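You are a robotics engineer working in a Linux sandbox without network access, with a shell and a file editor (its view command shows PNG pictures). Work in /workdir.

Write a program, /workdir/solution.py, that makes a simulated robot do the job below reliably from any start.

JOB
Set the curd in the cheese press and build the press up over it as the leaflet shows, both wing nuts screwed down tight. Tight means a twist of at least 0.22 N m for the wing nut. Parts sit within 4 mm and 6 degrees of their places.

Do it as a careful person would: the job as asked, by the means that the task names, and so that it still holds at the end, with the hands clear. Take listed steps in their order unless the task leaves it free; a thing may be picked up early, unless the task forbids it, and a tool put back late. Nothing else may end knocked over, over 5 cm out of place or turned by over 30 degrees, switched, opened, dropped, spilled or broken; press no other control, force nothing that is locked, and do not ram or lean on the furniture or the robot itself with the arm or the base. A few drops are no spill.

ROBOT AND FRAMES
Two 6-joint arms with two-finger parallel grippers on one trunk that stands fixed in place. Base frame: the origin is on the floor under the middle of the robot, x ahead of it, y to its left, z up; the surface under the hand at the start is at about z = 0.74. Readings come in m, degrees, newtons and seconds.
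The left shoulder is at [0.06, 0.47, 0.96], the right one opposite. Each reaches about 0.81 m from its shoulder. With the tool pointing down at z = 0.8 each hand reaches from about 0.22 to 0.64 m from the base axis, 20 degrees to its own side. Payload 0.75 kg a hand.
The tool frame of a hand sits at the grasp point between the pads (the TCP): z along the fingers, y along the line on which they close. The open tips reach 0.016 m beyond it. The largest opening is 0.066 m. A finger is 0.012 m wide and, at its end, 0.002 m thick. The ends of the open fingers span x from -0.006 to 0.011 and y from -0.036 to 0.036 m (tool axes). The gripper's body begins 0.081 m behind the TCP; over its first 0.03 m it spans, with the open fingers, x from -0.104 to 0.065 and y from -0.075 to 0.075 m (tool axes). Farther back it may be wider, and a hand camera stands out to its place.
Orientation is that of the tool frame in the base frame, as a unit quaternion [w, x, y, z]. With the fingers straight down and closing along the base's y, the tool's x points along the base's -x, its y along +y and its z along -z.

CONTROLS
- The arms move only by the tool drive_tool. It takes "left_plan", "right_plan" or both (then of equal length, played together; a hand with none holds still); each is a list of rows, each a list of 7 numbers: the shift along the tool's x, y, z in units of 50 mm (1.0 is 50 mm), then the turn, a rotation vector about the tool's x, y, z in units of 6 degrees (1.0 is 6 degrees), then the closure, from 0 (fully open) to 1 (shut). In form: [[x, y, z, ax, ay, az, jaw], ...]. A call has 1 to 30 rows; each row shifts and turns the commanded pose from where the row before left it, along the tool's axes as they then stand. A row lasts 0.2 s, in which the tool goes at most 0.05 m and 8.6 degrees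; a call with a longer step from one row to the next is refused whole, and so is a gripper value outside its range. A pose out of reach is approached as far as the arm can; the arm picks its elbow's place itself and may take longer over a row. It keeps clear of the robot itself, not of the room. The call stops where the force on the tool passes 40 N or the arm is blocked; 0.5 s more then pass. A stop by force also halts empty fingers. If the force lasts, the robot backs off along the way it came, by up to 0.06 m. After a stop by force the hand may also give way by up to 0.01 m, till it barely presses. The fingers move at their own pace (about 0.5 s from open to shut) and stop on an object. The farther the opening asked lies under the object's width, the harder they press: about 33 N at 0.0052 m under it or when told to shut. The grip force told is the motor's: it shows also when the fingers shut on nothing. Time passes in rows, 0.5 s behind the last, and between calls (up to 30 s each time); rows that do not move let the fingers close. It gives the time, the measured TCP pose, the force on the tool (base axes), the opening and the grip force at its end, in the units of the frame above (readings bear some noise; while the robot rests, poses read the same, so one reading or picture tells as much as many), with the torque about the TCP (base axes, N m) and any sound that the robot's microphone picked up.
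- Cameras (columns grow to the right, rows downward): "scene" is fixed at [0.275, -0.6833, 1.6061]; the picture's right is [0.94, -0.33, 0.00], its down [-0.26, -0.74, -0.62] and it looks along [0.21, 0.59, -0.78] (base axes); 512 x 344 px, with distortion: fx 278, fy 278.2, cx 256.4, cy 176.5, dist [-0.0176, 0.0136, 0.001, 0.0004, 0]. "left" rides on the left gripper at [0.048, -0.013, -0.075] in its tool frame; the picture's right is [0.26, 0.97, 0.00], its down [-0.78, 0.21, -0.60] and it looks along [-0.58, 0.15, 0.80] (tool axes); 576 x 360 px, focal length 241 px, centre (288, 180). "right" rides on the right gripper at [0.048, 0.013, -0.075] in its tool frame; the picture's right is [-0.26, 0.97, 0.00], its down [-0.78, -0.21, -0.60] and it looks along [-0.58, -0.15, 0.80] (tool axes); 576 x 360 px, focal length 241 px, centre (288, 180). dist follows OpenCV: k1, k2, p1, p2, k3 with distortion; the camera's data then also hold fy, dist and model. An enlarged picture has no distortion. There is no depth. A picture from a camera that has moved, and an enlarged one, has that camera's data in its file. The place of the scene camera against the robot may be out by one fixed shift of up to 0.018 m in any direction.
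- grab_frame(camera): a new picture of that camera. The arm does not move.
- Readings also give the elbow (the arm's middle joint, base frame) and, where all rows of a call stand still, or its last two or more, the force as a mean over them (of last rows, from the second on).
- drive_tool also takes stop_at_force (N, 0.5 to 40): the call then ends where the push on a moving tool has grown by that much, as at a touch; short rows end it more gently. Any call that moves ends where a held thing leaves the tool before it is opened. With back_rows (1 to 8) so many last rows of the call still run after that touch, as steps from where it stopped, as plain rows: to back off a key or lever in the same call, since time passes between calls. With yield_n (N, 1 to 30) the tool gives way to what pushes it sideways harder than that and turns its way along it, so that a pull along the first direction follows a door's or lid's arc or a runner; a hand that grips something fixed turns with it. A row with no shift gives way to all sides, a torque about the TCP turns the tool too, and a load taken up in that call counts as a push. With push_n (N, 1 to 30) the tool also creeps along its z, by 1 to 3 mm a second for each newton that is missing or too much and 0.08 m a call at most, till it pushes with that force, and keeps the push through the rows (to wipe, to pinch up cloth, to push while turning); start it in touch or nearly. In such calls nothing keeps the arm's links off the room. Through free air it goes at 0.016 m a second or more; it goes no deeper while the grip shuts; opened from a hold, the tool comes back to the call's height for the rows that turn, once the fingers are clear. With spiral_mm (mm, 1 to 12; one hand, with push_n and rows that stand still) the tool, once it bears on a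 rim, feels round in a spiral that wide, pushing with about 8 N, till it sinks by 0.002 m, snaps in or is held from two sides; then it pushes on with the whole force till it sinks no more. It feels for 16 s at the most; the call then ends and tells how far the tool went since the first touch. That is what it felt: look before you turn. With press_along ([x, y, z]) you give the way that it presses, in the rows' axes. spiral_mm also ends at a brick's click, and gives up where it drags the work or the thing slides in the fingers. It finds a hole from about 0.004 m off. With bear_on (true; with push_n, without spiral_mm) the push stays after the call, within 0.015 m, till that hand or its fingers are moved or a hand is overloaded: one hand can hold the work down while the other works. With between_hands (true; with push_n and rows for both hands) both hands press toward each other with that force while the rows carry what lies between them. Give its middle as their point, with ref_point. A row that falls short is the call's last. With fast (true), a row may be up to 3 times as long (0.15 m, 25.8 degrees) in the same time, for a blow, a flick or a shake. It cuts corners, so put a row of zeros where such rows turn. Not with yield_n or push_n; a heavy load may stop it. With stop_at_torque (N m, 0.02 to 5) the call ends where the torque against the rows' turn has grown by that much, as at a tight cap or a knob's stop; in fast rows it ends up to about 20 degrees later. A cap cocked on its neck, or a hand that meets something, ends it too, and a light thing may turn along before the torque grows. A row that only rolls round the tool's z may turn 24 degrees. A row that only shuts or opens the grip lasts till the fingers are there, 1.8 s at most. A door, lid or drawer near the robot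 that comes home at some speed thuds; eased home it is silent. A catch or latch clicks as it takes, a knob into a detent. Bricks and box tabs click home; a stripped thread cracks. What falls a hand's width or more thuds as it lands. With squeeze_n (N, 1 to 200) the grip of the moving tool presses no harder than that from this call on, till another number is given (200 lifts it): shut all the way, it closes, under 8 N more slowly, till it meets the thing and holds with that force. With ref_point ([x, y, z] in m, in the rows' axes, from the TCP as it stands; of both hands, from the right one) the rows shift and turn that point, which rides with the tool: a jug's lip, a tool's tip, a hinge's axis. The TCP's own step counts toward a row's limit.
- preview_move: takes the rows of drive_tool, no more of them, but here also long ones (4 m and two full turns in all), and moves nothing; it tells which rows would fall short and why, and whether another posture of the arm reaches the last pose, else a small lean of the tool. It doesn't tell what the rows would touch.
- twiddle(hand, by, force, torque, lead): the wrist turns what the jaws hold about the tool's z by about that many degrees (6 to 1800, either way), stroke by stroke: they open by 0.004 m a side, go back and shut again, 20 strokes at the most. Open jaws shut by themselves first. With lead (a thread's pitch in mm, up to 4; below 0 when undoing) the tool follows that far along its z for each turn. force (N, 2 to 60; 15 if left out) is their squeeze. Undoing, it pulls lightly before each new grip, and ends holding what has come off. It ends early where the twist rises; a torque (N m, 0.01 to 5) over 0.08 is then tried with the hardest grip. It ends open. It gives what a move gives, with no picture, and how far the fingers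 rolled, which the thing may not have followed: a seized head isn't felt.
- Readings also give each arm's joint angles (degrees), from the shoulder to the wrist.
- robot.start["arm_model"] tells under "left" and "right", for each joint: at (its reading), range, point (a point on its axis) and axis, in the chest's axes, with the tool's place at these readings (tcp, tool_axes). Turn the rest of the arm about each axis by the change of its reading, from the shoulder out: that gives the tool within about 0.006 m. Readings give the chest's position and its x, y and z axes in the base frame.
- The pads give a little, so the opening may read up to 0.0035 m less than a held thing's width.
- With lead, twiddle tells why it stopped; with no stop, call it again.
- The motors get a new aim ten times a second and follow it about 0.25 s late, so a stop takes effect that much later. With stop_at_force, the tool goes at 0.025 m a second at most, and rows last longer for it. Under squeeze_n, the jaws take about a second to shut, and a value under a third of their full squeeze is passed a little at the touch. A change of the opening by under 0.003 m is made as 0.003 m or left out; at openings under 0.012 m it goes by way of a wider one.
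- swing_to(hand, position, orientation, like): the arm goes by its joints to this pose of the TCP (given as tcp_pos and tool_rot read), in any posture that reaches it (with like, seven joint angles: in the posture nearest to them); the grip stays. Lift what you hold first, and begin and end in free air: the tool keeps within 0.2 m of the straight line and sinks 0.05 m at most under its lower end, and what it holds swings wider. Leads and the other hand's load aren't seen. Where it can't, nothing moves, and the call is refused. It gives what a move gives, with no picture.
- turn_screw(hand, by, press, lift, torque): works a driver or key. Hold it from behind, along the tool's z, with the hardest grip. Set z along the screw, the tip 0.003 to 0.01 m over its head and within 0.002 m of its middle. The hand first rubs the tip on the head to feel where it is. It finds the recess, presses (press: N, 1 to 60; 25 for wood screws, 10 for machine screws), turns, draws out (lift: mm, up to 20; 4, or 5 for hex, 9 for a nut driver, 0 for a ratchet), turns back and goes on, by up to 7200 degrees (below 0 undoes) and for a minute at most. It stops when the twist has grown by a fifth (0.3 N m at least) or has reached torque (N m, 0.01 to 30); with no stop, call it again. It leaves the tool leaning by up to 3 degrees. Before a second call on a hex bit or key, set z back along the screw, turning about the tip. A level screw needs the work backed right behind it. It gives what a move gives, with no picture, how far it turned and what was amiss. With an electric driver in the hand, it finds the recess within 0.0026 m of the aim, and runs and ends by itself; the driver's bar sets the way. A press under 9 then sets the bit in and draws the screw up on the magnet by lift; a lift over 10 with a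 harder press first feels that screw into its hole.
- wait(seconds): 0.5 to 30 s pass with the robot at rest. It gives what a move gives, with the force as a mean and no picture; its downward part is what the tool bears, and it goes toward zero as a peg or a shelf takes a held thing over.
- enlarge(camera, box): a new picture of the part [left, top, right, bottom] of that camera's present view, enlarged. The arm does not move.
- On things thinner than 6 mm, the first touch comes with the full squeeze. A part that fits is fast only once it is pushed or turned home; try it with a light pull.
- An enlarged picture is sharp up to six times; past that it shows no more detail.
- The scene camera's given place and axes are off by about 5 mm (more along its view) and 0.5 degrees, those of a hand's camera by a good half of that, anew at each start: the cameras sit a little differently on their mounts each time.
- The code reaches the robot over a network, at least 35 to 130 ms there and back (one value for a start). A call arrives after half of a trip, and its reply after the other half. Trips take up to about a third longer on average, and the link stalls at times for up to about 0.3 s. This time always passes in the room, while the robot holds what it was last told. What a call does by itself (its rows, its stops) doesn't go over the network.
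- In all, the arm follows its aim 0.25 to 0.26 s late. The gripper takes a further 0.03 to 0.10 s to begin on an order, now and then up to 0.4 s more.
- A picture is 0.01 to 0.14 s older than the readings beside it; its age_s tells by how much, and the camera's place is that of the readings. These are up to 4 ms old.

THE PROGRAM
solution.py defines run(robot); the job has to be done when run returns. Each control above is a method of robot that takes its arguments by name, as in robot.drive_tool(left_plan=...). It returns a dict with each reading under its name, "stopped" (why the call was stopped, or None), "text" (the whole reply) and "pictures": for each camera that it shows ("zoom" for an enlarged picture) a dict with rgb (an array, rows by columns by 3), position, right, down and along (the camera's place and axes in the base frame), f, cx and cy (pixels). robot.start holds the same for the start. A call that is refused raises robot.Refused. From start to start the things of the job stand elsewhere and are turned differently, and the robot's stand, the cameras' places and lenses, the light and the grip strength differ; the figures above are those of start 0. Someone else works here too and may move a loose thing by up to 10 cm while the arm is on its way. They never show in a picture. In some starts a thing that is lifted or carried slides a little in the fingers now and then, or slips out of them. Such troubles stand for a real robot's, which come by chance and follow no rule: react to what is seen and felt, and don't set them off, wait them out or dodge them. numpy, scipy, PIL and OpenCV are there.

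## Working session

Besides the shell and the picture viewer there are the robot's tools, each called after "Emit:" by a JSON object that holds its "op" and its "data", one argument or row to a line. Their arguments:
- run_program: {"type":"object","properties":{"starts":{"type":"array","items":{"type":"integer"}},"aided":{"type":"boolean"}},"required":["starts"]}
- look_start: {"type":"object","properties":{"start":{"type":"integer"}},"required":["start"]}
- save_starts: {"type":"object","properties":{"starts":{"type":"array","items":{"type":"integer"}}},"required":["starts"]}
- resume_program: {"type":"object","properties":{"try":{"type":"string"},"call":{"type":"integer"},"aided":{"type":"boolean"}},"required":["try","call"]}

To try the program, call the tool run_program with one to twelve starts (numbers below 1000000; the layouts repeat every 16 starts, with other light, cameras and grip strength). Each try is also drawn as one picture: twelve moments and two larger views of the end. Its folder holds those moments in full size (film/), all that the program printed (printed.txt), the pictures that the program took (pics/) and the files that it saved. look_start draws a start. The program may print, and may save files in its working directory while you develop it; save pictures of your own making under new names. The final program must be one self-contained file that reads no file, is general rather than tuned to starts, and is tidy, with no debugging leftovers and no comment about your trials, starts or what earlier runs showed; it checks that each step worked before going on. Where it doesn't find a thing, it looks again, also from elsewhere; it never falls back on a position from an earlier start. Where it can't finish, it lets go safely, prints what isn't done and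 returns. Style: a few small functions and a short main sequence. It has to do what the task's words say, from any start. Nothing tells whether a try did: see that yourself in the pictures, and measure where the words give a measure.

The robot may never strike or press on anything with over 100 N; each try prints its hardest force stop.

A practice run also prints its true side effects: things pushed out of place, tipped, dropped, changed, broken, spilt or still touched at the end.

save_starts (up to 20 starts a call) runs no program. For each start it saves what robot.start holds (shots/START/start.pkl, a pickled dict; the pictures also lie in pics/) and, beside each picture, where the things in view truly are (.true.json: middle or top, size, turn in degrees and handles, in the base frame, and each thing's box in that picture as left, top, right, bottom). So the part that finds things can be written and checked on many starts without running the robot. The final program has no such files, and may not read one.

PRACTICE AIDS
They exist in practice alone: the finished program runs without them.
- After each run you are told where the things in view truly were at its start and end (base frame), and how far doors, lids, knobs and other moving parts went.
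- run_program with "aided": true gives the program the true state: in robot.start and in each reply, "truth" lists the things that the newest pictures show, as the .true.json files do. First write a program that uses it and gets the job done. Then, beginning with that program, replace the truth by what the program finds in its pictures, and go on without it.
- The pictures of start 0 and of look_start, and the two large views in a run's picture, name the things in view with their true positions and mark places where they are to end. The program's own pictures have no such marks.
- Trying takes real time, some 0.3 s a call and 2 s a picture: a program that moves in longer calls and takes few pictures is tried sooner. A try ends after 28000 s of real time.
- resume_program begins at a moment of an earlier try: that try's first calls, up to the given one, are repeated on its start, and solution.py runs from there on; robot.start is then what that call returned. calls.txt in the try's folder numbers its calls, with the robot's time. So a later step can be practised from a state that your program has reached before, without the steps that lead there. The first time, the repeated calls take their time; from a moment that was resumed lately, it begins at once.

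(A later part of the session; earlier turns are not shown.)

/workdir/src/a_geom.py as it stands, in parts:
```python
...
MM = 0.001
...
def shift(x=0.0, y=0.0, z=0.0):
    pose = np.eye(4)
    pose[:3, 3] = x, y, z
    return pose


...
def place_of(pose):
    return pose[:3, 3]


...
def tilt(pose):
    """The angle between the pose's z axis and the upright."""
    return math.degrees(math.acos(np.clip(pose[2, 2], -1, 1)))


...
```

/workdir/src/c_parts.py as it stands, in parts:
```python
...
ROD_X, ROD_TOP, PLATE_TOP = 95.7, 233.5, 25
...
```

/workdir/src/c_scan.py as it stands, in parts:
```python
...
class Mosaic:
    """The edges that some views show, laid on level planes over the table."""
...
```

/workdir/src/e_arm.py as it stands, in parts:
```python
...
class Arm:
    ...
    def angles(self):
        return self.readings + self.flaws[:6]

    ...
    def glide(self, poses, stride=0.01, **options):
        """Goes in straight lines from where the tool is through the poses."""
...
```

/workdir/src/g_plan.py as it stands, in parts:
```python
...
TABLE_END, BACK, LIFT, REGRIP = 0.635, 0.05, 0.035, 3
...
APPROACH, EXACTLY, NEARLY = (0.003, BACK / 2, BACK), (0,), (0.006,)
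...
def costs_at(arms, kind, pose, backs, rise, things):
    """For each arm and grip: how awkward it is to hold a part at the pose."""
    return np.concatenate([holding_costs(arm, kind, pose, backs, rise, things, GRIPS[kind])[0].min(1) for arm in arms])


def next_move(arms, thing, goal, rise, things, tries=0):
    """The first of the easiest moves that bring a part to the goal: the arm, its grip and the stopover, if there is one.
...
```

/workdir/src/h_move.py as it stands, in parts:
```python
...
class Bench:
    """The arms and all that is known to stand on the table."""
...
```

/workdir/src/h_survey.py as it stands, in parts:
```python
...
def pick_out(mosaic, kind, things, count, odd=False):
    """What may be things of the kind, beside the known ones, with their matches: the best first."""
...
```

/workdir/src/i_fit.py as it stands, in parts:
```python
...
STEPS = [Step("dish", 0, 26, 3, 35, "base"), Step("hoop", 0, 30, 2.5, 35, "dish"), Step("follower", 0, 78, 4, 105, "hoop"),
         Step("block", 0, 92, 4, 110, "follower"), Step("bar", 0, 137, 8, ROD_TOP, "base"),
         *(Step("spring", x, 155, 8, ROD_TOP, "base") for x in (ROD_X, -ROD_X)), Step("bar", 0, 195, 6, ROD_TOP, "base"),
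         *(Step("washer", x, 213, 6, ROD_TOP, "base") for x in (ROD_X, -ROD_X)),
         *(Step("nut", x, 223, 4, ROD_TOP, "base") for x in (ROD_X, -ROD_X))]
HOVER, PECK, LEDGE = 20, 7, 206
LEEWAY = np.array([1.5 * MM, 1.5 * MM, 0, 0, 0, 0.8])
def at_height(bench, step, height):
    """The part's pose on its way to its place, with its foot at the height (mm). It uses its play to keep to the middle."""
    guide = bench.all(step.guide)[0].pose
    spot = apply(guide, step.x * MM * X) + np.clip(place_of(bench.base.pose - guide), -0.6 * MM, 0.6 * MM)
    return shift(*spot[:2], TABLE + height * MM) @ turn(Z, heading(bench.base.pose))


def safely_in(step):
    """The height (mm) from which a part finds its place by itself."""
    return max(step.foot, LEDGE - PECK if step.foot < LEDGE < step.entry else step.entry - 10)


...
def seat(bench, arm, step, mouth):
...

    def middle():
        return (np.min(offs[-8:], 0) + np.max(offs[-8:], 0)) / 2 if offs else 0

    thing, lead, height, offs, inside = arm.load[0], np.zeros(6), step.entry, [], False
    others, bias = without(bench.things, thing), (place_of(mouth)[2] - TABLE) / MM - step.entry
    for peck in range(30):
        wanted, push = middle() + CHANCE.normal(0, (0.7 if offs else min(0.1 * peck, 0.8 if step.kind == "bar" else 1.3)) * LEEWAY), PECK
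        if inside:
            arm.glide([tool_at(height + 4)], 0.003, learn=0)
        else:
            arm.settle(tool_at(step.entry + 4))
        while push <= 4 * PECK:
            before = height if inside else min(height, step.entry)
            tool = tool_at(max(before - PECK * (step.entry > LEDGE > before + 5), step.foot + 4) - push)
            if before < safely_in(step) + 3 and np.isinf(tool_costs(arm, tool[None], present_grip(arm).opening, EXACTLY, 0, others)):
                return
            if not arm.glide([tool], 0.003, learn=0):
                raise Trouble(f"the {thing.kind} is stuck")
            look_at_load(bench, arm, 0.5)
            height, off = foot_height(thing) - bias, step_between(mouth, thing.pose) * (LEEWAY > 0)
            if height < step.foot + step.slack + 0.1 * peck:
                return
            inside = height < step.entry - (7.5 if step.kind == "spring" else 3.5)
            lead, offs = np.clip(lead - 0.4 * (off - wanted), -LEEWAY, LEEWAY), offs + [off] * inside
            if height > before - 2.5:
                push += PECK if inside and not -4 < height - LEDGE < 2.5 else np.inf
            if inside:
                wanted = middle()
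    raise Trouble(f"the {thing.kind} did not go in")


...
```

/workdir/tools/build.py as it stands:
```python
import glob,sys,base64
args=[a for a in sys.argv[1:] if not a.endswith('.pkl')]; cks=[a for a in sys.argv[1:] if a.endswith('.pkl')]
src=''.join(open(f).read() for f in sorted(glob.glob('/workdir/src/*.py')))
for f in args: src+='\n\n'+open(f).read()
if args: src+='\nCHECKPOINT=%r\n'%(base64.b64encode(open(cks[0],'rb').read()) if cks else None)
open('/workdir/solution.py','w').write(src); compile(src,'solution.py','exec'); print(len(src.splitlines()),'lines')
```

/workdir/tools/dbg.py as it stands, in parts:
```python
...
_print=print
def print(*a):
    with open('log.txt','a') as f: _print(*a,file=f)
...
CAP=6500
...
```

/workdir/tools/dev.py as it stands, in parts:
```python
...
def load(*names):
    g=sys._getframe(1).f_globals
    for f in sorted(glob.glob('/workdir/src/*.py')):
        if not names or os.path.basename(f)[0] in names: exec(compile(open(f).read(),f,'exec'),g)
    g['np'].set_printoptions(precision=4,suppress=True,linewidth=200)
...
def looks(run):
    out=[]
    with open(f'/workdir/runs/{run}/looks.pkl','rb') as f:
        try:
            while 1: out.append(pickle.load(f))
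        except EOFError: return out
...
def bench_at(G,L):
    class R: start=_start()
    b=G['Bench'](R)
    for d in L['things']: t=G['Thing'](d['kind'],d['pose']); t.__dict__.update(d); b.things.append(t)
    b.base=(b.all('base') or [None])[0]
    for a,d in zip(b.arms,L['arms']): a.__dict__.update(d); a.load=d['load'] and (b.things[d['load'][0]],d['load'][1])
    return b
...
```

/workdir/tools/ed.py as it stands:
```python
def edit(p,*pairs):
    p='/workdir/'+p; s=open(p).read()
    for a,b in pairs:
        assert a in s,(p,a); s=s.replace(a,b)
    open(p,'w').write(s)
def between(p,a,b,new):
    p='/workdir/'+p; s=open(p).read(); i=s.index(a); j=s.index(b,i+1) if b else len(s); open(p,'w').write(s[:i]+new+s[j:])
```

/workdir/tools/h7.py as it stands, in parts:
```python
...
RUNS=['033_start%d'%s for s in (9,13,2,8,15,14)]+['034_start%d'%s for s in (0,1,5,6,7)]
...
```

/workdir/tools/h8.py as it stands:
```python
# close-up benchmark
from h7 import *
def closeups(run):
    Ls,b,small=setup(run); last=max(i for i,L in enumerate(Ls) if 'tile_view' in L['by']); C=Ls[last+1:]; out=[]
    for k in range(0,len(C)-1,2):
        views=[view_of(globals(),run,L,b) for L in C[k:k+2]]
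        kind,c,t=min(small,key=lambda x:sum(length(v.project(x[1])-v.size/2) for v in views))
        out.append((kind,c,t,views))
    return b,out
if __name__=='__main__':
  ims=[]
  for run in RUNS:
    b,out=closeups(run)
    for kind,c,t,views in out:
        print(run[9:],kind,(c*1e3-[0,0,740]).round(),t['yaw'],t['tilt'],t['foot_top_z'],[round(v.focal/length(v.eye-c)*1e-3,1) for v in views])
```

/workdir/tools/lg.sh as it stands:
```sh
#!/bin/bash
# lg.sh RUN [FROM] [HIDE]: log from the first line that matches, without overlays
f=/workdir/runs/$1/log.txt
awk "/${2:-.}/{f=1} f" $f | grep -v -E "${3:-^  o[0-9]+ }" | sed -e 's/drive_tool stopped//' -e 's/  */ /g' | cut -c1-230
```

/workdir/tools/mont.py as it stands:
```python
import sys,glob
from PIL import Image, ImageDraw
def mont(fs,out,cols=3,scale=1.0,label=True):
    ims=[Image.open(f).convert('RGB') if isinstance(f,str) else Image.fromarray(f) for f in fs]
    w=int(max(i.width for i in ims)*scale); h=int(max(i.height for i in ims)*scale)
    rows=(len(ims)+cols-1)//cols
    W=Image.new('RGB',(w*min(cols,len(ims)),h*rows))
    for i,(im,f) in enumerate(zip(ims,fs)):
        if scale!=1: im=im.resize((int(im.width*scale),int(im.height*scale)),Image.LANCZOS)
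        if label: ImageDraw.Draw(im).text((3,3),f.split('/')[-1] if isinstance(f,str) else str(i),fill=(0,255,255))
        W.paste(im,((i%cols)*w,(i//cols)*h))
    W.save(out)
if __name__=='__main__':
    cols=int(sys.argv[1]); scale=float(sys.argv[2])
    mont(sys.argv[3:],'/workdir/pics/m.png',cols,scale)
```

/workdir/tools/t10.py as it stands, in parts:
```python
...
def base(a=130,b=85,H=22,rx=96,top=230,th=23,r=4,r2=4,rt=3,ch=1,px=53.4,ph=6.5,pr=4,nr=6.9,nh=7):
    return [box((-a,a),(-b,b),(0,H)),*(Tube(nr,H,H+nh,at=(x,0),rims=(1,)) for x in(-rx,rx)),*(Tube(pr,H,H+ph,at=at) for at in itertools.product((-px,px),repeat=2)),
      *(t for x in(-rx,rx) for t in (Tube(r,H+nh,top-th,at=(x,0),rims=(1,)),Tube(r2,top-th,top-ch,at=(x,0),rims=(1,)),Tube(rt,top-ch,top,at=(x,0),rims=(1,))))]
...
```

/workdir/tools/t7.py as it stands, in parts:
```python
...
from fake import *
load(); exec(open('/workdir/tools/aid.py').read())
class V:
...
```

```bash
cd /workdir; export OMP_NUM_THREADS=1; cat > /tmp/e2.py <<'E'
import sys; sys.path.insert(0,'/workdir/tools')
from ed import *
edit('src/i_fit.py',('before = height if inside else min(height, step.entry)','before = min(height, step.entry)'),
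('lead, offs = np.clip(lead - 0.4 * (off - wanted), -LEEWAY, LEEWAY), offs + [off] * inside','lead = np.clip(lead - 0.4 * (off - wanted), -LEEWAY, LEEWAY)'),
('''            if inside:
                wanted = middle()''','''            if inside:
                offs.append(off)
                wanted = middle()'''))
E
python3 /tmp/e2.py; (python3 tools/t7.py 0 2 4 6 8 10 12 14 > /tmp/a0.txt 2>&1 &  python3 tools/t7.py 1 3 5 7 9 11 13 15 > /tmp/a1.txt 2>&1; wait); cat /tmp/a0.txt /tmp/a1.txt
```

```text
0: far 0.554 dish:L0(e110) [e43] hoop:L30(e41) [e55] follower:L20(e75) [e39] block:R10(e68) [e46] bar:R20(e112) [e40] spring:R0(e39) [e42] spring:R40(e55) [e43] bar:R10(e137) [e43] washer:R0(e77) [e47] washer:R40(e63) [e47] nut:R50(e111) [e98] nut:R74(e45) R50(e76) [e59] span:('r', 0) span:('l', 4)  272 2098 35
2: far 0.552 dish:L0(e112) [e42] hoop:L10(e80) [e38] follower:L20(e102) [e42] block:L20(e107) [e40] bar:R30(e94) [e35] spring:L20(e40) [e45] spring:R20(e47) [e41] bar:R30(e92) [e35] washer:R40(e62) [e33] washer:R10(e104) [e37] nut:R70(e47) [e56] nut:R90(e133) [e59] span:('l', 0) span:('r', 4)  264 2208 45
4: far 0.517 dish:L0(e101) [e64] hoop:L30(e28) [e64] follower:L10(e43) [e64] block:L0(e119) [e48] bar:R20(e87) [e38] spring:R10(e83) [e41] spring:L50(e41) [e61] bar:R20(e108) [e38] washer:R0(e44) [e36] washer:R40(e58) [e29] nut:R40(e64) [e42] nut:R94(e26) R50(e73) [e45] span:('r', 0) span:('l', 0)  273 2214 36
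6: far 0.530 dish:L0(e113) [e44] hoop:L10(e71) [e43] follower:L20(e88) [e48] block:L20(e125) [e46] bar:R20(e97) [e40] spring:R10(e93) [e41] bar:R20(e111) [e35] washer:R0(e83) [e39] washer:R40(e58) [e44] nut:R40(e106) [e42] nut:R80(e33) [e39] span:('r', 0) span:('l', 0)  232 1868 39
8: far 0.563 dish:L0(e102) [e52] hoop:L40(e30) [e69] follower:L20(e45) [e63] block:L10(e120) [e47] bar:R30(e112) [e40] spring:R20(e48) [e42] spring:L0(e89) [e39] bar:R40(e80) [e40] washer:R20(e89) [e50] washer:R50(e72) [e29] nut:R50(e110) [e44] nut:R90(e42) R50(e73) [e25] span:('r', 8) span:('l', 0)  274 2221 32
10: far 0.509 dish:L0(e112) [e59] hoop:L40(e33) [e78] follower:L0(e115) [e33] block:L10(e53) [e50] bar:R10(e114) [e43] spring:R0(e48) [e53] spring:R40(e67) [e39] bar:R20(e119) [e49] washer:R0(e86) [e57] washer:R40(e60) [e45] nut:R50(e81) [e58] nut:R110(e36) R50(e124) [e58] span:('r', 0) span:('l', 0)  270 2114 26
12: far 0.722 dish:L20(e99) [e46] hoop:L20(e52) [e36] follower:L30(e78) [e39] PULL(0.424 0.241 -40) block:L0(e69) [e81] bar:R0(e71) L0(e60) [e68] spring:R20(e74) L10(e48) [e44] bar:R0(e123) L0(e60) [e68] washer:R0(e79) R0(e83) L0(e49) [e31] washer:L0(e69) [e92] nut:R50(e71) L10(e59) [e47] nut:L60(e85) [e87] span:('l', 0) span:('l', 0)  330 2488 46
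14: far 0.676 dish:L0(e124) [e51] hoop:L20(e83) [e40] PULL(0.461 0.036 -18) follower:L10(e79) [e37] PULL(0.421 0.239 -58) block:L0(e136) [e81] bar:R0(e101) L0(e48) [e68] spring:L10(e70) [e48] spring:L10(e81) [e79] bar:R0(e121) L0(e56) [e68] washer:R0(e73) R60(e75) [e27] washer:L0(e56) [e90] nut:R90(e48) R80(e88) [e36] nut:L40(e61) [e74] span:('l', 0) span:('l', 0)  368 2890 53
1: far 0.550 dish:L10(e96) [e41] hoop:L20(e28) [e41] follower:L20(e99) [e34] block:L20(e130) [e31] bar:R10(e124) R0(e67) [e42] spring:R20(e41) [e42] spring:R30(e36) [e49] bar:R10(e127) [e46] washer:R0(e96) [e61] washer:R20(e84) [e36] nut:R80(e114) [e74] nut:R40(e109) [e64] span:('r', 0) span:('l', 4)  276 2167 42
3: far 0.521 dish:L0(e110) [e57] hoop:L0(e43) [e59] follower:L0(e78) [e38] block:L0(e125) [e36] bar:R20(e91) [e35] spring:R20(e50) [e44] spring:L0(e78) [e47] bar:R20(e107) [e35] washer:R0(e79) [e33] washer:R40(e67) [e27] nut:R70(e43) [e53] nut:R90(e52) R50(e112) [e45] span:('r', 0) span:('l', 0)  275 2286 36
5: far 0.537 dish:L0(e115) [e42] hoop:L0(e47) [e46] follower:L10(e90) [e42] block:L10(e131) [e40] bar:R30(e128) [e37] spring:R10(e68) [e38] spring:L0(e65) [e35] bar:R30(e97) [e37] washer:R10(e93) [e44] washer:R50(e64) [e47] nut:R50(e103) [e89] nut:R80(e57) [e48] span:('r', 0) span:('l', 0)  260 2125 41
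7: far 0.587 dish:L0(e109) [e44] hoop:L40(e37) [e74] follower:L10(e107) [e41] block:L10(e132) [e39] bar:L20(e36) [e44] spring:R30(e54) [e49] spring:R40(e51) L10(e51) [e39] bar:R40(e122) [e35] washer:R20(e81) [e40] washer:R0(e50) L0(e56) [e35] nut:R40(e78) [e69] span:('r', 15) span:('l', 0)  264 2153 37
9: far 0.560 dish:L10(e98) [e42] hoop:L20(e57) [e42] follower:L20(e108) [e32] block:L30(e47) [e35] bar:R0(e130) [e50] spring:R10(e97) [e63] spring:R20(e50) [e41] bar:R10(e141) [e37] washer:R0(e101) [e76] washer:R20(e90) [e49] nut:R80(e129) [e87] nut:R60(e102) [e45] span:('r', 0) span:('l', 8)  254 1950 33
11: far 0.507 dish:L10(e87) [e40] hoop:L20(e51) [e42] follower:L30(e100) [e39] block:L30(e60) [e37] bar:R0(e118) [e55] spring:R0(e49) [e35] bar:R0(e135) [e55] washer:R0(e87) [e41] washer:R0(e89) [e61] nut:R40(e75) [e46] nut:R50(e97) [e52] span:('r', 0) span:('r', 0)  228 1835 17
13: far 0.509 dish:L0(e112) [e43] hoop:L20(e41) [e61] follower:L10(e47) [e38] block:L10(e128) [e36] bar:R10(e92) [e41] spring:L20(e44) [e41] spring:R10(e65) [e41] bar:R10(e121) [e41] washer:R30(e55) [e38] washer:R0(e69) [e52] nut:L50(e54) [e51] span:('l', 0) span:('r', 0)  243 1941 23
15: far 0.563 dish:L0(e101) [e42] hoop:L40(e33) [e60] follower:L20(e55) [e36] block:L20(e94) [e34] bar:R30(e73) [e38] spring:R40(e33) [e77] spring:L20(e56) [e41] bar:R30(e88) [e38] washer:R10(e76) [e37] washer:R50(e65) [e38] nut:R50(e112) [e85] nut:R90(e69) R50(e73) [e36] span:('r', 4) span:('l', 8)  274 2258 32
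```

```bash
cd /workdir; export OMP_NUM_THREADS=1; cat > tools/h10.py <<'E'
from h8 import *
for run in RUNS[int(sys.argv[1])::2]:
    b,out=closeups(run); found=[]
    for kind,c,t,views in out:
        hard=kind=='nut' and (t['tilt']!=90 or abs(t['foot_top_z'][0]-.74)>.002) or kind=='spring' and (t['tilt']>5 or c[2]>.765)
        if not hard: continue
        s,th=pick_out(Mosaic(views,[c-.04,c+.04],1.2*MM),kind,b.things,5,True)[0]
        things=[u for u in b.things if u.kind in('base','leaflet','board') or kind=='spring' and u.kind=='bar']+[th]; b.base.fitted=True; res=[]
        for x in(ROD_X,-ROD_X):
            step=[s for s in STEPS if s.kind==kind and s.x==x][0]
            m=next_move(b.arms,th,at_height(b,step,safely_in(step)),(step.entry-safely_in(step)+HOVER)*MM,things)
            res.append(m and '%s lean %d db %.1f w%d %s'%(m[0].side,180-tilt(m[1].pose),m[1].drawback,m[1].width*1e3,'final' if m[2] is None else 'via'))
        f=costs_at(b.arms,kind,th.pose,APPROACH,LIFT,things)
        print(run[9:],kind,t['tilt'],'%.2f'%s,res,np.isfinite(f).sum(),f.min().round(1),flush=True)
E
(python3 tools/h10.py 0 > /tmp/a0.txt 2>&1 &  python3 tools/h10.py 1 > /tmp/a1.txt 2>&1; wait); cat /tmp/a0.txt /tmp/a1.txt
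```

```text
9 nut 90 0.64 ['right lean 70 db 4.4 w41 final', 'right lean 70 db 4.4 w41 final'] 52 0.8
9 nut 90 0.64 ['right lean 50 db 1.2 w41 final', 'right lean 50 db 1.2 w41 final'] 74 0.7
2 nut 123 0.69 ['right lean 90 db 2.0 w11 via', 'right lean 80 db 5.2 w41 final'] 30 2.3
15 nut 90 0.59 ['right lean 50 db 3.2 w41 final', 'right lean 70 db 4.4 w41 final'] 67 0.8
15 nut 90 0.65 ['right lean 50 db 1.2 w41 final', 'right lean 50 db 1.2 w41 final'] 99 0.7
5 nut 90 0.65 ['right lean 70 db 2.4 w41 final', 'right lean 70 db 2.4 w41 final'] 57 0.7
7 nut 132 0.71 ['right lean 130 db 8.3 w41 via', 'right lean 130 db 8.3 w41 via'] 6 1.2
13 spring 62 0.38 ['right lean 50 db 0.4 w18 final', 'right lean 50 db 0.4 w18 final'] 14 0.6
13 nut 71 0.60 ['right lean 50 db 1.2 w41 final', 'right lean 59 db 1.8 w41 final'] 60 1.2
8 nut 90 0.61 ['right lean 60 db 1.8 w41 final', 'right lean 59 db 1.8 w41 final'] 90 0.7
14 nut 90 0.69 ['right lean 90 db 2.0 w11 via', 'right lean 90 db 2.0 w11 via'] 49 0.8
1 nut 90 0.64 ['right lean 40 db 0.8 w41 final', 'right lean 40 db 0.8 w41 final'] 78 0.7
6 spring 0 0.52 ['right lean 40 db 0.2 w18 final', 'right lean 10 db 0.0 w18 final'] 14 0.5
```

```bash
cd /workdir; python3 tools/build.py tools/dbg.py
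```

```text
1988 lines
```

Emit:
{"op": "run_program", "data": {
  "starts": [32,34,41,44,45,40],
  "aided": true
}}

```text
start 32: the program ran to its end; ended at 2340 s after 1180 calls; force stops 0; side effects: none; picture: runs/035_start32/film.png
truly, at the start (base frame, m): press base middle [0.425, -0.033, 0.857], turned -95.0 degrees; whey dish middle [0.322, 0.253, 0.752], turned 163.0 degrees; curd hoop middle [0.631, 0.119, 0.777], turned -166.0 degrees; round follower middle [0.601, 0.398, 0.756], turned 79.0 degrees; pusher block middle [0.238, 0.01, 0.762], turned -37.0 degrees; cross bar middle [0.226, -0.337, 0.749], turned -80.0 degrees; coil spring middle [0.553, -0.181, 0.76], turned -81.0 degrees; coil spring middle [0.598, -0.303, 0.76], turned -8.0 degrees; cross bar middle [0.348, -0.36, 0.749], turned -85.0 degrees; brass washer middle [0.505, -0.347, 0.757], turned -73.0 degrees; brass washer middle [0.521, -0.4, 0.757], turned -73.0 degrees; wing nut middle [0.587, -0.033, 0.748], turned 37.0 degrees; wing nut middle [0.251, -0.112, 0.748], turned 27.0 degrees; press parts board middle [0.475, -0.335, 0.751], turned -73.0 degrees; leaflet middle [0.741, -0.32, 0.873], turned -89.0 degrees
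truly, at the end (base frame, m): press base middle [0.425, -0.034, 0.857], turned -96.0 degrees; whey dish middle [0.427, -0.035, 0.777], turned 50.0 degrees; curd hoop middle [0.427, -0.036, 0.807], turned -169.0 degrees; round follower middle [0.428, -0.034, 0.833], turned 33.0 degrees; pusher block middle [0.428, -0.034, 0.854], turned -119.0 degrees; cross bar middle [0.426, -0.033, 0.943], turned -96.0 degrees; coil spring middle [0.435, 0.061, 0.915], turned -131.0 degrees; cross bar middle [0.425, -0.033, 0.885], turned 84.0 degrees; brass washer middle [0.436, 0.061, 0.954], turned -148.0 degrees; brass washer middle [0.416, -0.128, 0.953], turned -44.0 degrees; wing nut middle [0.415, -0.128, 0.965], turned -42.0 degrees; wing nut middle [0.435, 0.061, 0.966], turned 143.0 degrees

start 34: the program ran to its end; ended at 1827 s after 824 calls; force stops 1, the hardest at 40 N; side effects: none; picture: runs/035_start34/film.png
truly, at the start (base frame, m): press base middle [0.456, -0.005, 0.857], turned 98.0 degrees; whey dish middle [0.314, 0.252, 0.752], turned -79.0 degrees; curd hoop middle [0.497, 0.244, 0.777], turned -53.0 degrees; round follower middle [0.486, 0.405, 0.756], turned 93.0 degrees; pusher block middle [0.367, 0.461, 0.762], turned 46.0 degrees; cross bar middle [0.306, -0.266, 0.749], turned -92.0 degrees; coil spring middle [0.224, -0.128, 0.76], turned 169.0 degrees; coil spring middle [0.572, -0.232, 0.76], turned 12.0 degrees; cross bar middle [0.257, 0.017, 0.749], turned -84.0 degrees; brass washer middle [0.451, -0.342, 0.757], turned -85.0 degrees; brass washer middle [0.456, -0.397, 0.757], turned -85.0 degrees; wing nut middle [0.546, -0.317, 0.748], turned 51.0 degrees; wing nut middle [0.366, -0.396, 0.747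], turned -118.0 degrees; press parts board middle [0.424, -0.324, 0.751], turned -85.0 degrees; leaflet middle [0.723, -0.205, 0.873], turned -91.0 degrees
truly, at the end (base frame, m): press base middle [0.458, -0.08, 0.859], turned 100.0 degrees; whey dish middle [0.459, -0.084, 0.781], turned -128.0 degrees; curd hoop middle [0.457, -0.083, 0.81], turned -90.0 degrees; round follower middle [0.456, -0.083, 0.837], turned 87.0 degrees; pusher block middle [0.456, -0.083, 0.857], turned 127.0 degrees; cross bar middle [0.616, -0.179, 0.757], turned -91.0 degrees; coil spring middle [0.224, -0.128, 0.76], turned 169.0 degrees; coil spring middle [0.572, -0.232, 0.76], turned 12.0 degrees; cross bar middle [0.458, -0.079, 0.889], turned -80.0 degrees; brass washer middle [0.451, -0.342, 0.757], turned -85.0 degrees; brass washer middle [0.456, -0.397, 0.757], turned -85.0 degrees; wing nut middle [0.546, -0.317, 0.748], turned 51.0 degrees; wing nut middle [0.366, -0.396, 0.747], turned -118.0 degrees

start 41: the program ran to its end; ended at 1621 s after 769 calls; force stops 1, the hardest at 44 N; side effects: none; picture: runs/035_start41/film.png
truly, at the start (base frame, m): press base middle [0.358, -0.09, 0.857], turned -97.0 degrees; whey dish middle [0.336, 0.141, 0.752], turned -88.0 degrees; curd hoop middle [0.569, 0.178, 0.777], turned 17.0 degrees; round follower middle [0.323, 0.324, 0.756], turned -149.0 degrees; pusher block middle [0.567, 0.06, 0.762], turned -168.0 degrees; cross bar middle [0.232, -0.419, 0.749], turned -91.0 degrees; coil spring middle [0.506, -0.293, 0.76], turned 95.0 degrees; coil spring middle [0.409, -0.534, 0.76], turned 14.0 degrees; cross bar middle [0.304, -0.427, 0.749], turned -90.0 degrees; brass washer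 middle [0.436, -0.398, 0.757], turned -90.0 degrees; brass washer middle [0.436, -0.453, 0.757], turned -90.0 degrees; wing nut middle [0.352, -0.5, 0.748], turned -91.0 degrees; wing nut middle [0.383, -0.396, 0.756], turned 176.0 degrees; press parts board middle [0.411, -0.378, 0.751], turned -90.0 degrees; leaflet middle [0.651, -0.388, 0.873], turned -97.0 degrees
truly, at the end (base frame, m): press base middle [0.358, -0.09, 0.857], turned -97.0 degrees; whey dish middle [0.359, -0.091, 0.778], turned -139.0 degrees; curd hoop middle [0.359, -0.091, 0.807], turned -36.0 degrees; round follower middle [0.359, -0.092, 0.834], turned -57.0 degrees; pusher block middle [0.359, -0.092, 0.854], turned -145.0 degrees; cross bar middle [0.232, -0.419, 0.749], turned -91.0 degrees; coil spring middle [0.369, 0.004, 0.915], turned -105.0 degrees; coil spring middle [0.347, -0.185, 0.915], turned 62.0 degrees; cross bar middle [0.358, -0.09, 0.886], turned -97.0 degrees; brass washer middle [0.436, -0.398, 0.757], turned -90.0 degrees; brass washer middle [0.436, -0.453, 0.757], turned -90.0 degrees; wing nut middle [0.352, -0.5, 0.748], turned -91.0 degrees; wing nut middle [0.383, -0.396, 0.756], turned 176.0 degrees

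start 44: the program ran to its end; ended at 2676 s after 1221 calls; force stops 2, the hardest at 42 N; side effects: cheese board tipped; picture: runs/035_start44/film.png
truly, at the start (base frame, m): press base middle [0.548, 0.032, 0.857], turned 7.0 degrees; whey dish middle [0.28, 0.254, 0.752], turned -88.0 degrees; curd hoop middle [0.501, 0.22, 0.777], turned 18.0 degrees; round follower middle [0.416, 0.411, 0.756], turned -43.0 degrees; pusher block middle [0.23, 0.009, 0.762], turned -117.0 degrees; cross bar middle [0.396, -0.117, 0.749], turned -3.0 degrees; coil spring middle [0.466, -0.455, 0.76], turned 24.0 degrees; coil spring middle [0.559, -0.178, 0.76], turned 98.0 degrees; cross bar middle [0.317, -0.351, 0.749], turned 79.0 degrees; brass washer middle [0.49, -0.305, 0.757], turned -90.0 degrees; brass washer middle [0.49, -0.36, 0.757], turned -90.0 degrees; wing nut middle [0.327, 0.045, 0.748], turned 160.0 degrees; wing nut middle [0.407, -0.425, 0.748], turned 110.0 degrees; press parts board middle [0.465, -0.285, 0.751], turned -90.0 degrees; leaflet middle [0.711, -0.334, 0.873], turned -88.0 degrees
truly, at the end (base frame, m): press base middle [0.369, 0.171, 0.857], turned -22.0 degrees; whey dish middle [0.37, 0.17, 0.778], turned 115.0 degrees; curd hoop middle [0.369, 0.171, 0.807], turned -121.0 degrees; round follower middle [0.369, 0.171, 0.834], turned 52.0 degrees; pusher block middle [0.369, 0.171, 0.854], turned -137.0 degrees; cross bar middle [0.369, 0.171, 0.886], turned 158.0 degrees; coil spring middle [0.456, 0.135, 0.915], turned -144.0 degrees; coil spring middle [0.281, 0.207, 0.915], turned -98.0 degrees; cross bar middle [0.369, 0.17, 0.944], turned 158.0 degrees; brass washer middle [0.456, 0.135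, 0.954], turned -15.0 degrees; brass washer middle [0.281, 0.206, 0.954], turned 59.0 degrees; wing nut middle [0.341, 0.045, 0.748], turned 158.0 degrees; wing nut middle [0.457, 0.135, 0.973], turned 154.0 degrees

start 45: the program ran to its end; ended at 2187 s after 1022 calls; force stops 0; side effects: none; picture: runs/035_start45/film.png
truly, at the start (base frame, m): press base middle [0.382, -0.022, 0.857], turned 92.0 degrees; whey dish middle [0.314, 0.249, 0.752], turned -97.0 degrees; curd hoop middle [0.643, 0.228, 0.777], turned 32.0 degrees; round follower middle [0.645, 0.44, 0.756], turned -75.0 degrees; pusher block middle [0.329, 0.476, 0.762], turned -19.0 degrees; cross bar middle [0.329, -0.331, 0.749], turned -79.0 degrees; coil spring middle [0.511, 0.032, 0.76], turned 87.0 degrees; coil spring middle [0.445, -0.331, 0.757], turned -43.0 degrees; cross bar middle [0.409, -0.3, 0.749], turned -92.0 degrees; brass washer middle [0.54, -0.305, 0.757], turned -90.0 degrees; brass washer middle [0.54, -0.36, 0.757], turned -90.0 degrees; wing nut middle [0.573, 0.04, 0.748], turned -146.0 degrees; press parts board middle [0.515, -0.285, 0.751], turned -90.0 degrees
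truly, at the end (base frame, m): press base middle [0.381, -0.022, 0.857], turned 93.0 degrees; whey dish middle [0.381, -0.022, 0.777], turned -139.0 degrees; curd hoop middle [0.381, -0.023, 0.807], turned -10.0 degrees; round follower middle [0.382, -0.022, 0.833], turned -134.0 degrees; pusher block middle [0.382, -0.022, 0.854], turned -138.0 degrees; cross bar middle [0.38, -0.022, 0.943], turned -87.0 degrees; coil spring middle [0.376, 0.073, 0.914], turned -170.0 degrees; cross bar middle [0.381, -0.021, 0.885], turned 93.0 degrees; brass washer middle [0.376, 0.074, 0.953], turned -6.0 degrees; wing nut middle [0.377, 0.073, 0.965], turned -114.0 degrees; wing nut middle [0.385, -0.117, 0.966], turned -134.0 degrees

start 40: the program ran to its end; ended at 2206 s after 1071 calls; force stops 0; side effects: none; picture: runs/035_start40/film.png
truly, at the start (base frame, m): press base middle [0.435, 0.047, 0.857], turned -91.0 degrees; whey dish middle [0.397, 0.295, 0.752], turned -85.0 degrees; curd hoop middle [0.664, 0.076, 0.777], turned 11.0 degrees; round follower middle [0.663, 0.306, 0.756], turned -111.0 degrees; pusher block middle [0.377, 0.435, 0.762], turned 148.0 degrees; cross bar middle [0.265, -0.201, 0.749], turned -95.0 degrees; coil spring middle [0.3, 0.123, 0.76], turned -129.0 degrees; coil spring middle [0.605, -0.173, 0.76], turned -10.0 degrees; cross bar middle [0.404, -0.251, 0.749], turned -96.0 degrees; brass washer middle [0.535, -0.282, 0.757], turned -86.0 degrees; brass washer middle [0.539, -0.337, 0.757], turned -86.0 degrees; wing nut middle [0.613, -0.101, 0.748], turned 23.0 degrees; wing nut middle [0.482, -0.274, 0.756], turned -90.0 degrees; press parts board middle [0.509, -0.264, 0.751], turned -86.0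 degrees
truly, at the end (base frame, m): press base middle [0.433, 0.048, 0.857], turned -92.0 degrees; whey dish middle [0.434, 0.047, 0.777], turned -134.0 degrees; curd hoop middle [0.434, 0.047, 0.807], turned 24.0 degrees; round follower middle [0.433, 0.046, 0.833], turned -159.0 degrees; pusher block middle [0.434, 0.045, 0.854], turned 67.0 degrees; cross bar middle [0.432, 0.048, 0.943], turned 88.0 degrees; coil spring middle [0.437, 0.143, 0.914], turned -118.0 degrees; coil spring middle [0.429, -0.047, 0.915], turned 0.0 degrees; cross bar middle [0.433, 0.048, 0.885], turned -92.0 degrees; brass washer middle [0.436, 0.143, 0.953], turned -146.0 degrees; brass washer middle [0.429, -0.047, 0.954], turned -59.0 degrees; wing nut middle [0.43, -0.047, 0.966], turned -152.0 degrees; wing nut middle [0.437, 0.143, 0.965], turned -106.0 degrees
```

```bash
cd /workdir; cat > tools/sum.sh <<'E'
#!/bin/bash
# one-line story of each try of a run
for r in /workdir/runs/$1_start*; do echo "== $(basename $r)"; grep -E "^PLAN|^PULL|TROUBLE|  sink|^END|CAP|STOPPED|Not done|SOUND|Error" $r/log.txt | awk '/^PLAN/{if(p)print p, "sinks", n; p=$0; n=0; next} /sink/{n++; next} {if(p)print p, "sinks", n; p=""; print}' | sed -e 's/  */ /g' -e 's/PLAN \([a-z]*\) .* \(l\|r\)\(eft\|ight\) lean \([-0-9]*\).* \(final\|via\).* sinks/\1 \2\4 \5/' -e 's/ final//' -e 's/TROUBLE \(.*\) call \([0-9]*\).*/!\1 @\2/' -e 's/STOPPED call \([0-9]*\).*hand): \(.\{18\}\).*/STOP@\1 \2/' -e 's/PULL.*/PULL/' -e 's/SOUND call \([0-9]*\).*/SOUND@\1/' | tr '\n' ';' | cut -c1-2200; echo; done
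E
chmod +x tools/sum.sh; tools/sum.sh 035
```

```text
== 035_start32
dish l0 0;!the dish is not where it was @205;dish l0 2;hoop l30 12;follower l20 5;block r10 3;bar r20 10;spring r40 14;spring r0 28;bar r14 via 0;bar r20 7;washer r40 2;washer r0 2;nut r74 via 0;nut r40 2;nut r60 3; STOP@1095 the held thing lef; STOP@1104 the held thing lef; STOP@1126 the torque grew by; STOP@1133 the held thing lef; STOP@1150 the torque grew by; STOP@1170 the torque grew by; STOP@1175 the held thing lef;END [1180] t 2626;

== 035_start34
dish l0 2;hoop l20 1;follower l20 4;block l20 3;bar r30 8;!the bar does not sit in its place @370;bar r40 0; STOP@386 the force on the t;!the right arm was stopped on its way @386; STOP@387 the held thing lef;!the bar slipped out of the fingers @387;!a bar is not to be found @499;bar r20 0; STOP@560 the held thing lef;!the bar slipped out of the fingers @560;!a bar is not to be found @656;bar r20 0;!the bar is not where it was @707;!a bar is not to be found @821;Not done from fitting a bar on: a bar is not to be found.;END [824] t 1770;

== 035_start40
dish l0 2;hoop l40 1;follower l20 5;block l10 3;bar r30 9;spring l0 13;spring r20 8;bar r30 8;washer r50 1;washer r10 2;nut r90 via 0;nut r60 2;nut r90 via 0;nut r70 0;!the base is not where it was @701;nut r60 1; STOP@991 the torque grew by; STOP@1019 the held thing lef; STOP@1025 the torque grew by; STOP@1028 the held thing lef; STOP@1044 the torque grew by; STOP@1063 the torque grew by;END [1071] t 2416;

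== 035_start41
dish l10 0;!the dish is not where it was @174;dish l10 1;hoop l20 4;follower l20 4;block l30 2;bar r0 14;spring r20 8;spring r10 10;bar r10 0;!the bar was missed by the fingers @542;bar r10 0; STOP@565 the force on the t;!the right arm was stopped on its way @565;bar r0 0;!the bar was missed by the fingers @590;bar r0 0;!the bar was missed by the fingers @625;bar r10 0;!the bar was missed by the fingers @660;bar r10 0;!the bar was missed by the fingers @695;bar r10 0;!the bar was missed by the fingers @730;bar r10 0;!the bar was missed by the fingers @766;Not done from fitting a bar on: the bar was missed by the fingers.;END [769] t 1566;

== 035_start44
dish l20 2;hoop l20 1;follower l30 4;PULL; STOP@337 the held thing lef;PULL; STOP@352 the held thing lef;PULL;block l0 0;!the block is not where it was @379;block l10 3;bar r0 via 0;bar l0 26;spring r10 via 0;spring r50 10;spring l0 8;bar r0 via 0;bar l10 5;washer r50 0; SOUND@743;washer r50 0;!the washer is not where it was @769;washer r10 via 0;washer l0 2;nut r60 3;nut l90 0;!the nut is not where it was @925;nut l90 0; STOP@963 the force on the t; STOP@965 the force on the t;!the nut was missed by the fingers @971;nut l80 0;!the nut was missed by the fingers @1035;nut l80 0;!the nut was missed by the fingers @1073;nut l90 0;!the nut was missed by the fingers @1110;nut l80 0;!the nut was missed by the fingers @1147;nut l90 0;!the nut was missed by the fingers @1183;nut l90 0;!the nut was missed by the fingers @1218;Not done from fitting a nut on: the nut was missed by the fingers.;END [1221] t 2676;

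== 035_start45
dish l0 1;hoop l20 1;follower l10 4;block l10 2;bar r20 17;spring l20 9;spring r50 9;bar r10 6;washer r30 2;washer r0 2;nut l50 1;nut r50 2; STOP@941 the torque grew by; STOP@968 the held thing lef; STOP@975 the torque grew by; STOP@978 the held thing lef; STOP@995 the torque grew by; STOP@998 the held thing lef; STOP@1015 the torque grew by;END [1022] t 2399;
```

```bash
cd /workdir; tools/lg.sh 035_start34 "PLAN bar" "picked" | head -50 | cut -c1-200
```

```text
PLAN bar [259. 18. -1.] tilt 0 yaw 96 right lean 30 [-52. 0. 21.] final call 325
 o75 bar match 0.83 step [-0.49 -2. 0.53 -0.19 -0.11 -0.23] call 328
 o76 bar match 0.81 step [-0.27 -0.21 0.16 -0.05 -0.03 0.06] call 331
 o77 bar match 0.65 step [-0.15 -0.45 0.04 0.31 -0.09 0.18] call 337
 o79 base match 0.58 step [ 0.01 -0.48 0.15 -0. -0. -0.27] call 341
 o80 bar match 0.65 step [ 0.04 -0.14 0.02 -0.07 -0.07 -0.06] call 343
 mouth [ 0. -0.48 0.15] q [ 37. 49. 37. 26. 81. -62.]
 o81 bar match 0.62 step [-0. 0.13 0.57 0.67 0.11 -0.02] call 346
 sink 233.4 [ 1.1 0.7 0.8 0.11 -0.33] F [5.4 4.1 3.7] m 0.62 o81 call 346
 o82 bar match 0.65 step [ 0.06 0.54 -0.42 0.25 -0.07 0.02] call 349
 sink 224.2 [-0.48 -0.08 0.04 0.27 -0.12] F [7.5 6. 2.1] m 0.65 o82 call 349
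 o83 bar match 0.62 step [-0. -0.01 0.04 0. -0.12 0.01] call 351
 sink 216.7 [-0.26 -0.96 -0.05 0.25 -0.25] F [12.4 9.4 0.7] m 0.62 o83 call 351
 o84 bar match 0.61 step [ 0.04 0.01 0.06 0.04 -0.07 -0.02] call 353
 sink 214.7 [ 0.02 -0.34 0.07 -0.05 -0.33] F [3.5 2. 3.2] m 0.61 o84 call 353
 o85 bar match 0.58 step [ 0. -0.03 -0.19 -0.23 -0.03 0.04] call 355
 sink 201.8 [-0.32 -0.14 -0.46 0.27 -0.12] F [0. 0.5 3.3] m 0.58 o85 call 355
 o86 bar match 0.55 step [ 0. 0.01 -0.02 -0.02 0.05 -0.01] call 357
 sink 190.2 [-0.11 -0.62 -0.07 0.04 -0.04] F [ 9.5 7.9 -0.4] m 0.55 o86 call 357
 o87 bar match 0.53 step [-0.01 -0.07 -0.05 -0.08 0.03 -0. ] call 359
 sink 170.4 [-0.27 -0.18 0.04 0.14 -0.04] F [1.1 2.2 2.4] m 0.53 o87 call 359
 o88 bar match 0.51 step [-0.03 0.05 0.13 0.11 -0.01 0.04] call 361
 sink 156.2 [ 0.24 0.35 0.44 -0.01 -0.13] F [2.9 0.3 9.4] m 0.51 o88 call 361
 o90 base match 0.65 step [ 0.36 0.84 -0.96 0. -0. -0.01] call 370
 o92 bar match 0.76 step [-0.16 -1.79 4.29 -3.74 -3.79 0.38] call 370
 sighted bar foot 150.1 [ -1.7 0.4 141.3] tilt 5.3 o92
TROUBLE the bar does not sit in its place call 370 in ['run', 'persist', 'fit_part', 'check_seat']
 TRUTH [0.456, -0.005] 98.0 follower[-2, -1, 78]/0 block[-2, -1, 92]/0 bar[0, 0, 131]/5 t 962
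 o94 base match 0.69 step [-0.07 -1.22 0.91 -0.27 -0.39 -0.12] call 376
 close base [459. -3. 118.] -> ['base 1.97 [459. -4. 1.] tilt 0 yaw 99'] call 376
 examined base True [459. -4. 0.] tilt 0 yaw 99 moved [-0. -1. 0.] call 376
SURVEY errors leaflet 2, board 3, bar 2, bar 1, washer 3, washer 3, spring 1, spring 2, nut 2, nut 3 call 376 t 973
PLAN bar [459. -5. 141.] tilt 5 yaw 99 right lean 40 [-54. 0. 21.] final call 376
 o95 bar match 0.72 step [-0.26 -0.98 -0.25 -0.09 0.04 0.07] call 379
 o96 bar match 0.65 step [-0.1 0.27 0.02 -0.08 -0.03 -0.03] call 381
 STOPPED call 386 stopped in row 3 (right hand): the force on the tool passed its limit of 13 [0.47, -0.0903, 0.9511] [33.0, 37.7, 0.0, 59.1, 29.2, 77.7, -66.5]
TROUBLE the right arm was stopped on its way call 386 in ['find_mouth', 'carry', 'go', 'travel']
 STOPPED call 387 stopped in row 5 (right hand): the held thing left the tool; the comma of 8 [0.4619, -0.0771, 1.0501] [34.1, 33.8, 0.0, 48.1, 30.2, 85.6, -61.0]
TROUBLE the bar slipped out of the fingers call 387 in ['raise_hand', 'drive', 'send', 'lost']
 o98 base match 0.13 step [-1.85 -4.56 -1.5 -2.14 -6. 0.21] call 392
 close base [459. -4. 118.] -> ['base 1.04 [463. -81. 1.] tilt 1 yaw 100'] call 392
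 examined base True [463. -81. 0.] tilt 0 yaw 100 moved [ 4. -77. 0.] call 392
 o100 bar match 0.39 step [ 0.9 1.99 -0.84 5.66 0.32 0.63] call 402
 close bar [ 308. -266. 25.] -> ['bar 0.93 [ 316. -276. 18.] tilt 1 yaw 89'] call 402
 o102 bar match 0.27 step [-0.75 0.52 0.24 -7.39 -8.22 0.4 ] call 406
 close bar [ 353. -303. 17.] -> ['bar 0.93 [ 309. -261. 17.] tilt 0 yaw 88'] call 406
 o104 bar match 0.51 step [ 1.62 -12.4 -0.02 -1.52 5.35 -2.99] call 410
 close bar [ 309. -248. 25.] -> ['bar 1.12 [ 311. -260. 16.] tilt 4 yaw 85'] call 410
 o106 bar match 0.18 step [-0.73 6.05 -1.56 0.93 -0.91 -0.68] call 462
 close bar [235. -41. 9.] -> ['bar 0.39 [234. -35. -2.] tilt 0 yaw 90'] call 462
```

```bash
cd /workdir; tools/lg.sh 035_start41 "PLAN bar .232|PLAN bar .23" "picked" | head -32 | cut -c1-200; grep -n "^ *54[0-3] " runs/035_start41/calls.txt | cut -c1-300
```

```text
540:540 1083.8 s drive_tool
541:541 1085.4 s drive_tool
542:542 1087.3 s drive_tool
543:543 1090.0 s drive_tool
```

```bash
cd /workdir; tools/lg.sh 035_start41 "PLAN spring" "picked|sink" | awk '/^PLAN bar/{f=1} f' | head -24 | cut -c1-200; python3 - <<'E'
import sys; sys.path.insert(0,'tools')
from dev import *
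load()
for L in looks('035_start41'):
    if 530<L['call']<625 and 'take' in L['by']:
        b=bench_at(globals(),L); a=b.arms[1]; print(L['call'],a.angles.round(),place_of(a.pose).round(4),a.opening,a.force)
E
ls runs/035_start41/o01[3-5]*
```

```text
PLAN bar [ 234. -422. -1.] tilt 1 yaw 89 right lean 10 [ 2. 0. 21.] final call 522
 o145 bar match 0.78 step [ 0.27 0.22 0.4 -0.17 0.03 0.05] call 525
 o146 bar match 0.77 step [ 0.13 0.65 0.25 -0.08 0.01 -0.04] call 532
TROUBLE the bar was missed by the fingers call 542 in ['persist', 'fit_part', 'take', 'lost']
 o148 base match 0.58 step [-0.55 2.9 -1.74 0.75 0.07 -0.69] call 549
 close base [362. -93. 118.] -> ['base 1.65 [361. -90. -2.] tilt 1 yaw 83'] call 549
 examined base True [361. -90. 0.] tilt 0 yaw 83 moved [-1. 3. 0.] call 549
 o150 bar match 0.79 step [-0.51 0.99 0.12 1.04 -0.7 -0.57] call 562
 close bar [ 234. -422. 8.] -> ['bar 1.75 [ 233. -421. -1.] tilt 0 yaw 88'] call 562
SURVEY errors leaflet 5, board 3, washer 3, washer 4, nut 5, nut 3, bar 3 call 562 t 1219
PLAN bar [ 233. -421. -1.] tilt 0 yaw 88 right lean 10 [ 2. 0. 21.] final call 562
 STOPPED call 565 stopped in row 18 (right hand): the force on the tool passed its limit of 23 [0.4752, -0.5657, 0.7711] [-21.3, 54.5, 0.0, 67.8, 18.2, 93.2, -77.8]
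TROUBLE the right arm was stopped on its way call 565 in ['fit_part', 'take', 'go', 'travel']
 o152 base match 0.62 step [ 0.18 -3.5 0.12 -0.09 0. 0.81] call 570
 close base [361. -90. 118.] -> ['base 1.77 [362. -93. 0.] tilt 0 yaw 83'] call 570
 examined base True [362. -93. 0.] tilt 0 yaw 83 moved [ 0. -3. 0.] call 570
SURVEY errors leaflet 3, board 1, washer 1, washer 1, nut 6, nut 1, bar 3 call 570 t 1234
PLAN bar [ 233. -421. -1.] tilt 0 yaw 88 right lean 0 [-21. 0. 20.] final call 570
 o153 bar match 0.85 step [ 1.29 -1.21 0.44 -0.21 -0.09 0.41] call 573
 o154 bar match 0.80 step [-0.03 0.4 0.44 -0.07 0.04 0.07] call 580
TROUBLE the bar was missed by the fingers call 590 in ['persist', 'fit_part', 'take', 'lost']
 o156 base match 0.68 step [-0.49 0.26 0.45 0.06 0.05 -0.12] call 595
 close base [362. -93. 118.] -> ['base 1.93 [361. -93. 0.] tilt 0 yaw 83'] call 595
 examined base True [361. -93. 0.] tilt 0 yaw 83 moved [-0. 0. 0.] call 595
532 [ 26.   8. 141. -14.  39. 130.] [ 0.2311 -0.4231  0.8107] 0.0464 [0.1 1.2 4.2]
573 [ 21.   7. 141.  -0.  32. 115.] [ 0.246  -0.3998  0.8101] 0.0458 [0.9 1.2 3.8]
580 [ 22.  14. 143.  -0.  23. 114.] [ 0.2383 -0.3991  0.781 ] 0.0458 [ 3.6  2.3 -3.1]
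608 [ 26.   1. 142.  -4.  35. -61.] [ 0.2387 -0.3928  0.8267] 0.0456 [ 6.2  1.7 -2.5]
615 [ 24.   8. 143.  -2.  26. -60.] [ 0.2413 -0.3947  0.7997] 0.0456 [ 0.3 -0.3  3.5]
runs/035_start41/o0130_spring.jpg
runs/035_start41/o0131_spring.jpg
runs/035_start41/o0132_spring.jpg
runs/035_start41/o0133_spring.jpg
runs/035_start41/o0134_spring.jpg
runs/035_start41/o0135_spring.jpg
runs/035_start41/o0136_spring.jpg
runs/035_start41/o0137_spring.jpg
runs/035_start41/o0138_spring.jpg
runs/035_start41/o0139_spring.jpg
runs/035_start41/o0140_spring.jpg
runs/035_start41/o0141_base.jpg
runs/035_start41/o0142_base.jpg
runs/035_start41/o0143_spring.jpg
runs/035_start41/o0144_spring.jpg
runs/035_start41/o0145_bar.jpg
runs/035_start41/o0146_bar.jpg
runs/035_start41/o0147_base.jpg
runs/035_start41/o0148_base.jpg
runs/035_start41/o0149_bar.jpg
runs/035_start41/o0150_bar.jpg
runs/035_start41/o0151_base.jpg
runs/035_start41/o0152_base.jpg
runs/035_start41/o0153_bar.jpg
runs/035_start41/o0154_bar.jpg
runs/035_start41/o0155_base.jpg
runs/035_start41/o0156_base.jpg
runs/035_start41/o0157_bar.jpg
runs/035_start41/o0158_bar.jpg
runs/035_start41/o0159_bar.jpg
```

```bash
cd /workdir; cat > tools/x20.py <<'E'
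def run(robot):
    bench=Bench(robot); arm=bench.arms[1]; out=open('out.txt','w')
    for a in bench.arms: a.flaws=0*a.flaws
    _print(arm.angles,place_of(arm.pose),file=out)
    for k in range(3):
        arm.glide([shift(0,0,-.015)@arm.pose],learn=0); _print(arm.angles,place_of(arm.pose),arm.reply['stopped'],{k:v for k,v in arm.reply.items() if k not in('text','pictures','truth') and not k.startswith(('left','right','chest'))},arm.reply['text'][:700],file=out)
    r=robot.preview_move(right_plan=[[0,0,.3,0,0,0,.3]]*4); _print({k:v for k,v in r.items() if k not in('pictures','truth')},file=out)
    r=robot.preview_move(right_plan=[[0,0,-.3,0,0,0,.3]]*4); _print({k:v for k,v in r.items() if k not in('pictures','truth')},file=out)
E
python3 tools/build.py tools/dbg.py tools/x20.py
```

```text
1998 lines
```

Emit:
{"op": "resume_program", "data": {
  "try": "035_start41",
  "call": 525,
  "aided": true
}}

```text
start 41: the program ran to its end; ended at 1061 s after 5 calls; force stops 0; side effects: none; picture: runs/036_start41/film.png
truly, at the start (base frame, m): press base middle [0.358, -0.09, 0.857], turned -97.0 degrees; whey dish middle [0.336, 0.141, 0.752], turned -88.0 degrees; curd hoop middle [0.569, 0.178, 0.777], turned 17.0 degrees; round follower middle [0.323, 0.324, 0.756], turned -149.0 degrees; pusher block middle [0.567, 0.06, 0.762], turned -168.0 degrees; cross bar middle [0.232, -0.419, 0.749], turned -91.0 degrees; coil spring middle [0.506, -0.293, 0.76], turned 95.0 degrees; coil spring middle [0.409, -0.534, 0.76], turned 14.0 degrees; cross bar middle [0.304, -0.427, 0.749], turned -90.0 degrees; brass washer middle [0.436, -0.398, 0.757], turned -90.0 degrees; brass washer middle [0.436, -0.453, 0.757], turned -90.0 degrees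; wing nut middle [0.352, -0.5, 0.748], turned -91.0 degrees; wing nut middle [0.383, -0.396, 0.756], turned 176.0 degrees; press parts board middle [0.411, -0.378, 0.751], turned -90.0 degrees; leaflet middle [0.651, -0.388, 0.873], turned -97.0 degrees
truly, at the end (base frame, m): press base middle [0.358, -0.09, 0.857], turned -97.0 degrees; whey dish middle [0.359, -0.091, 0.778], turned -139.0 degrees; curd hoop middle [0.359, -0.091, 0.807], turned -36.0 degrees; round follower middle [0.359, -0.092, 0.834], turned -57.0 degrees; pusher block middle [0.359, -0.092, 0.854], turned -145.0 degrees; cross bar middle [0.232, -0.419, 0.749], turned -91.0 degrees; coil spring middle [0.369, 0.004, 0.915], turned -105.0 degrees; coil spring middle [0.347, -0.185, 0.915], turned 62.0 degrees; cross bar middle [0.358, -0.09, 0.886], turned -97.0 degrees; brass washer middle [0.436, -0.398, 0.757], turned -90.0 degrees; brass washer middle [0.436, -0.453, 0.757], turned -90.0 degrees; wing nut middle [0.352, -0.5, 0.748], turned -91.0 degrees; wing nut middle [0.383, -0.396, 0.756], turned 176.0 degrees; press parts board middle [0.411, -0.378, 0.751], turned -90.0 degrees; leaflet middle [0.651, -0.388, 0.873], turned -97.0 degrees
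```

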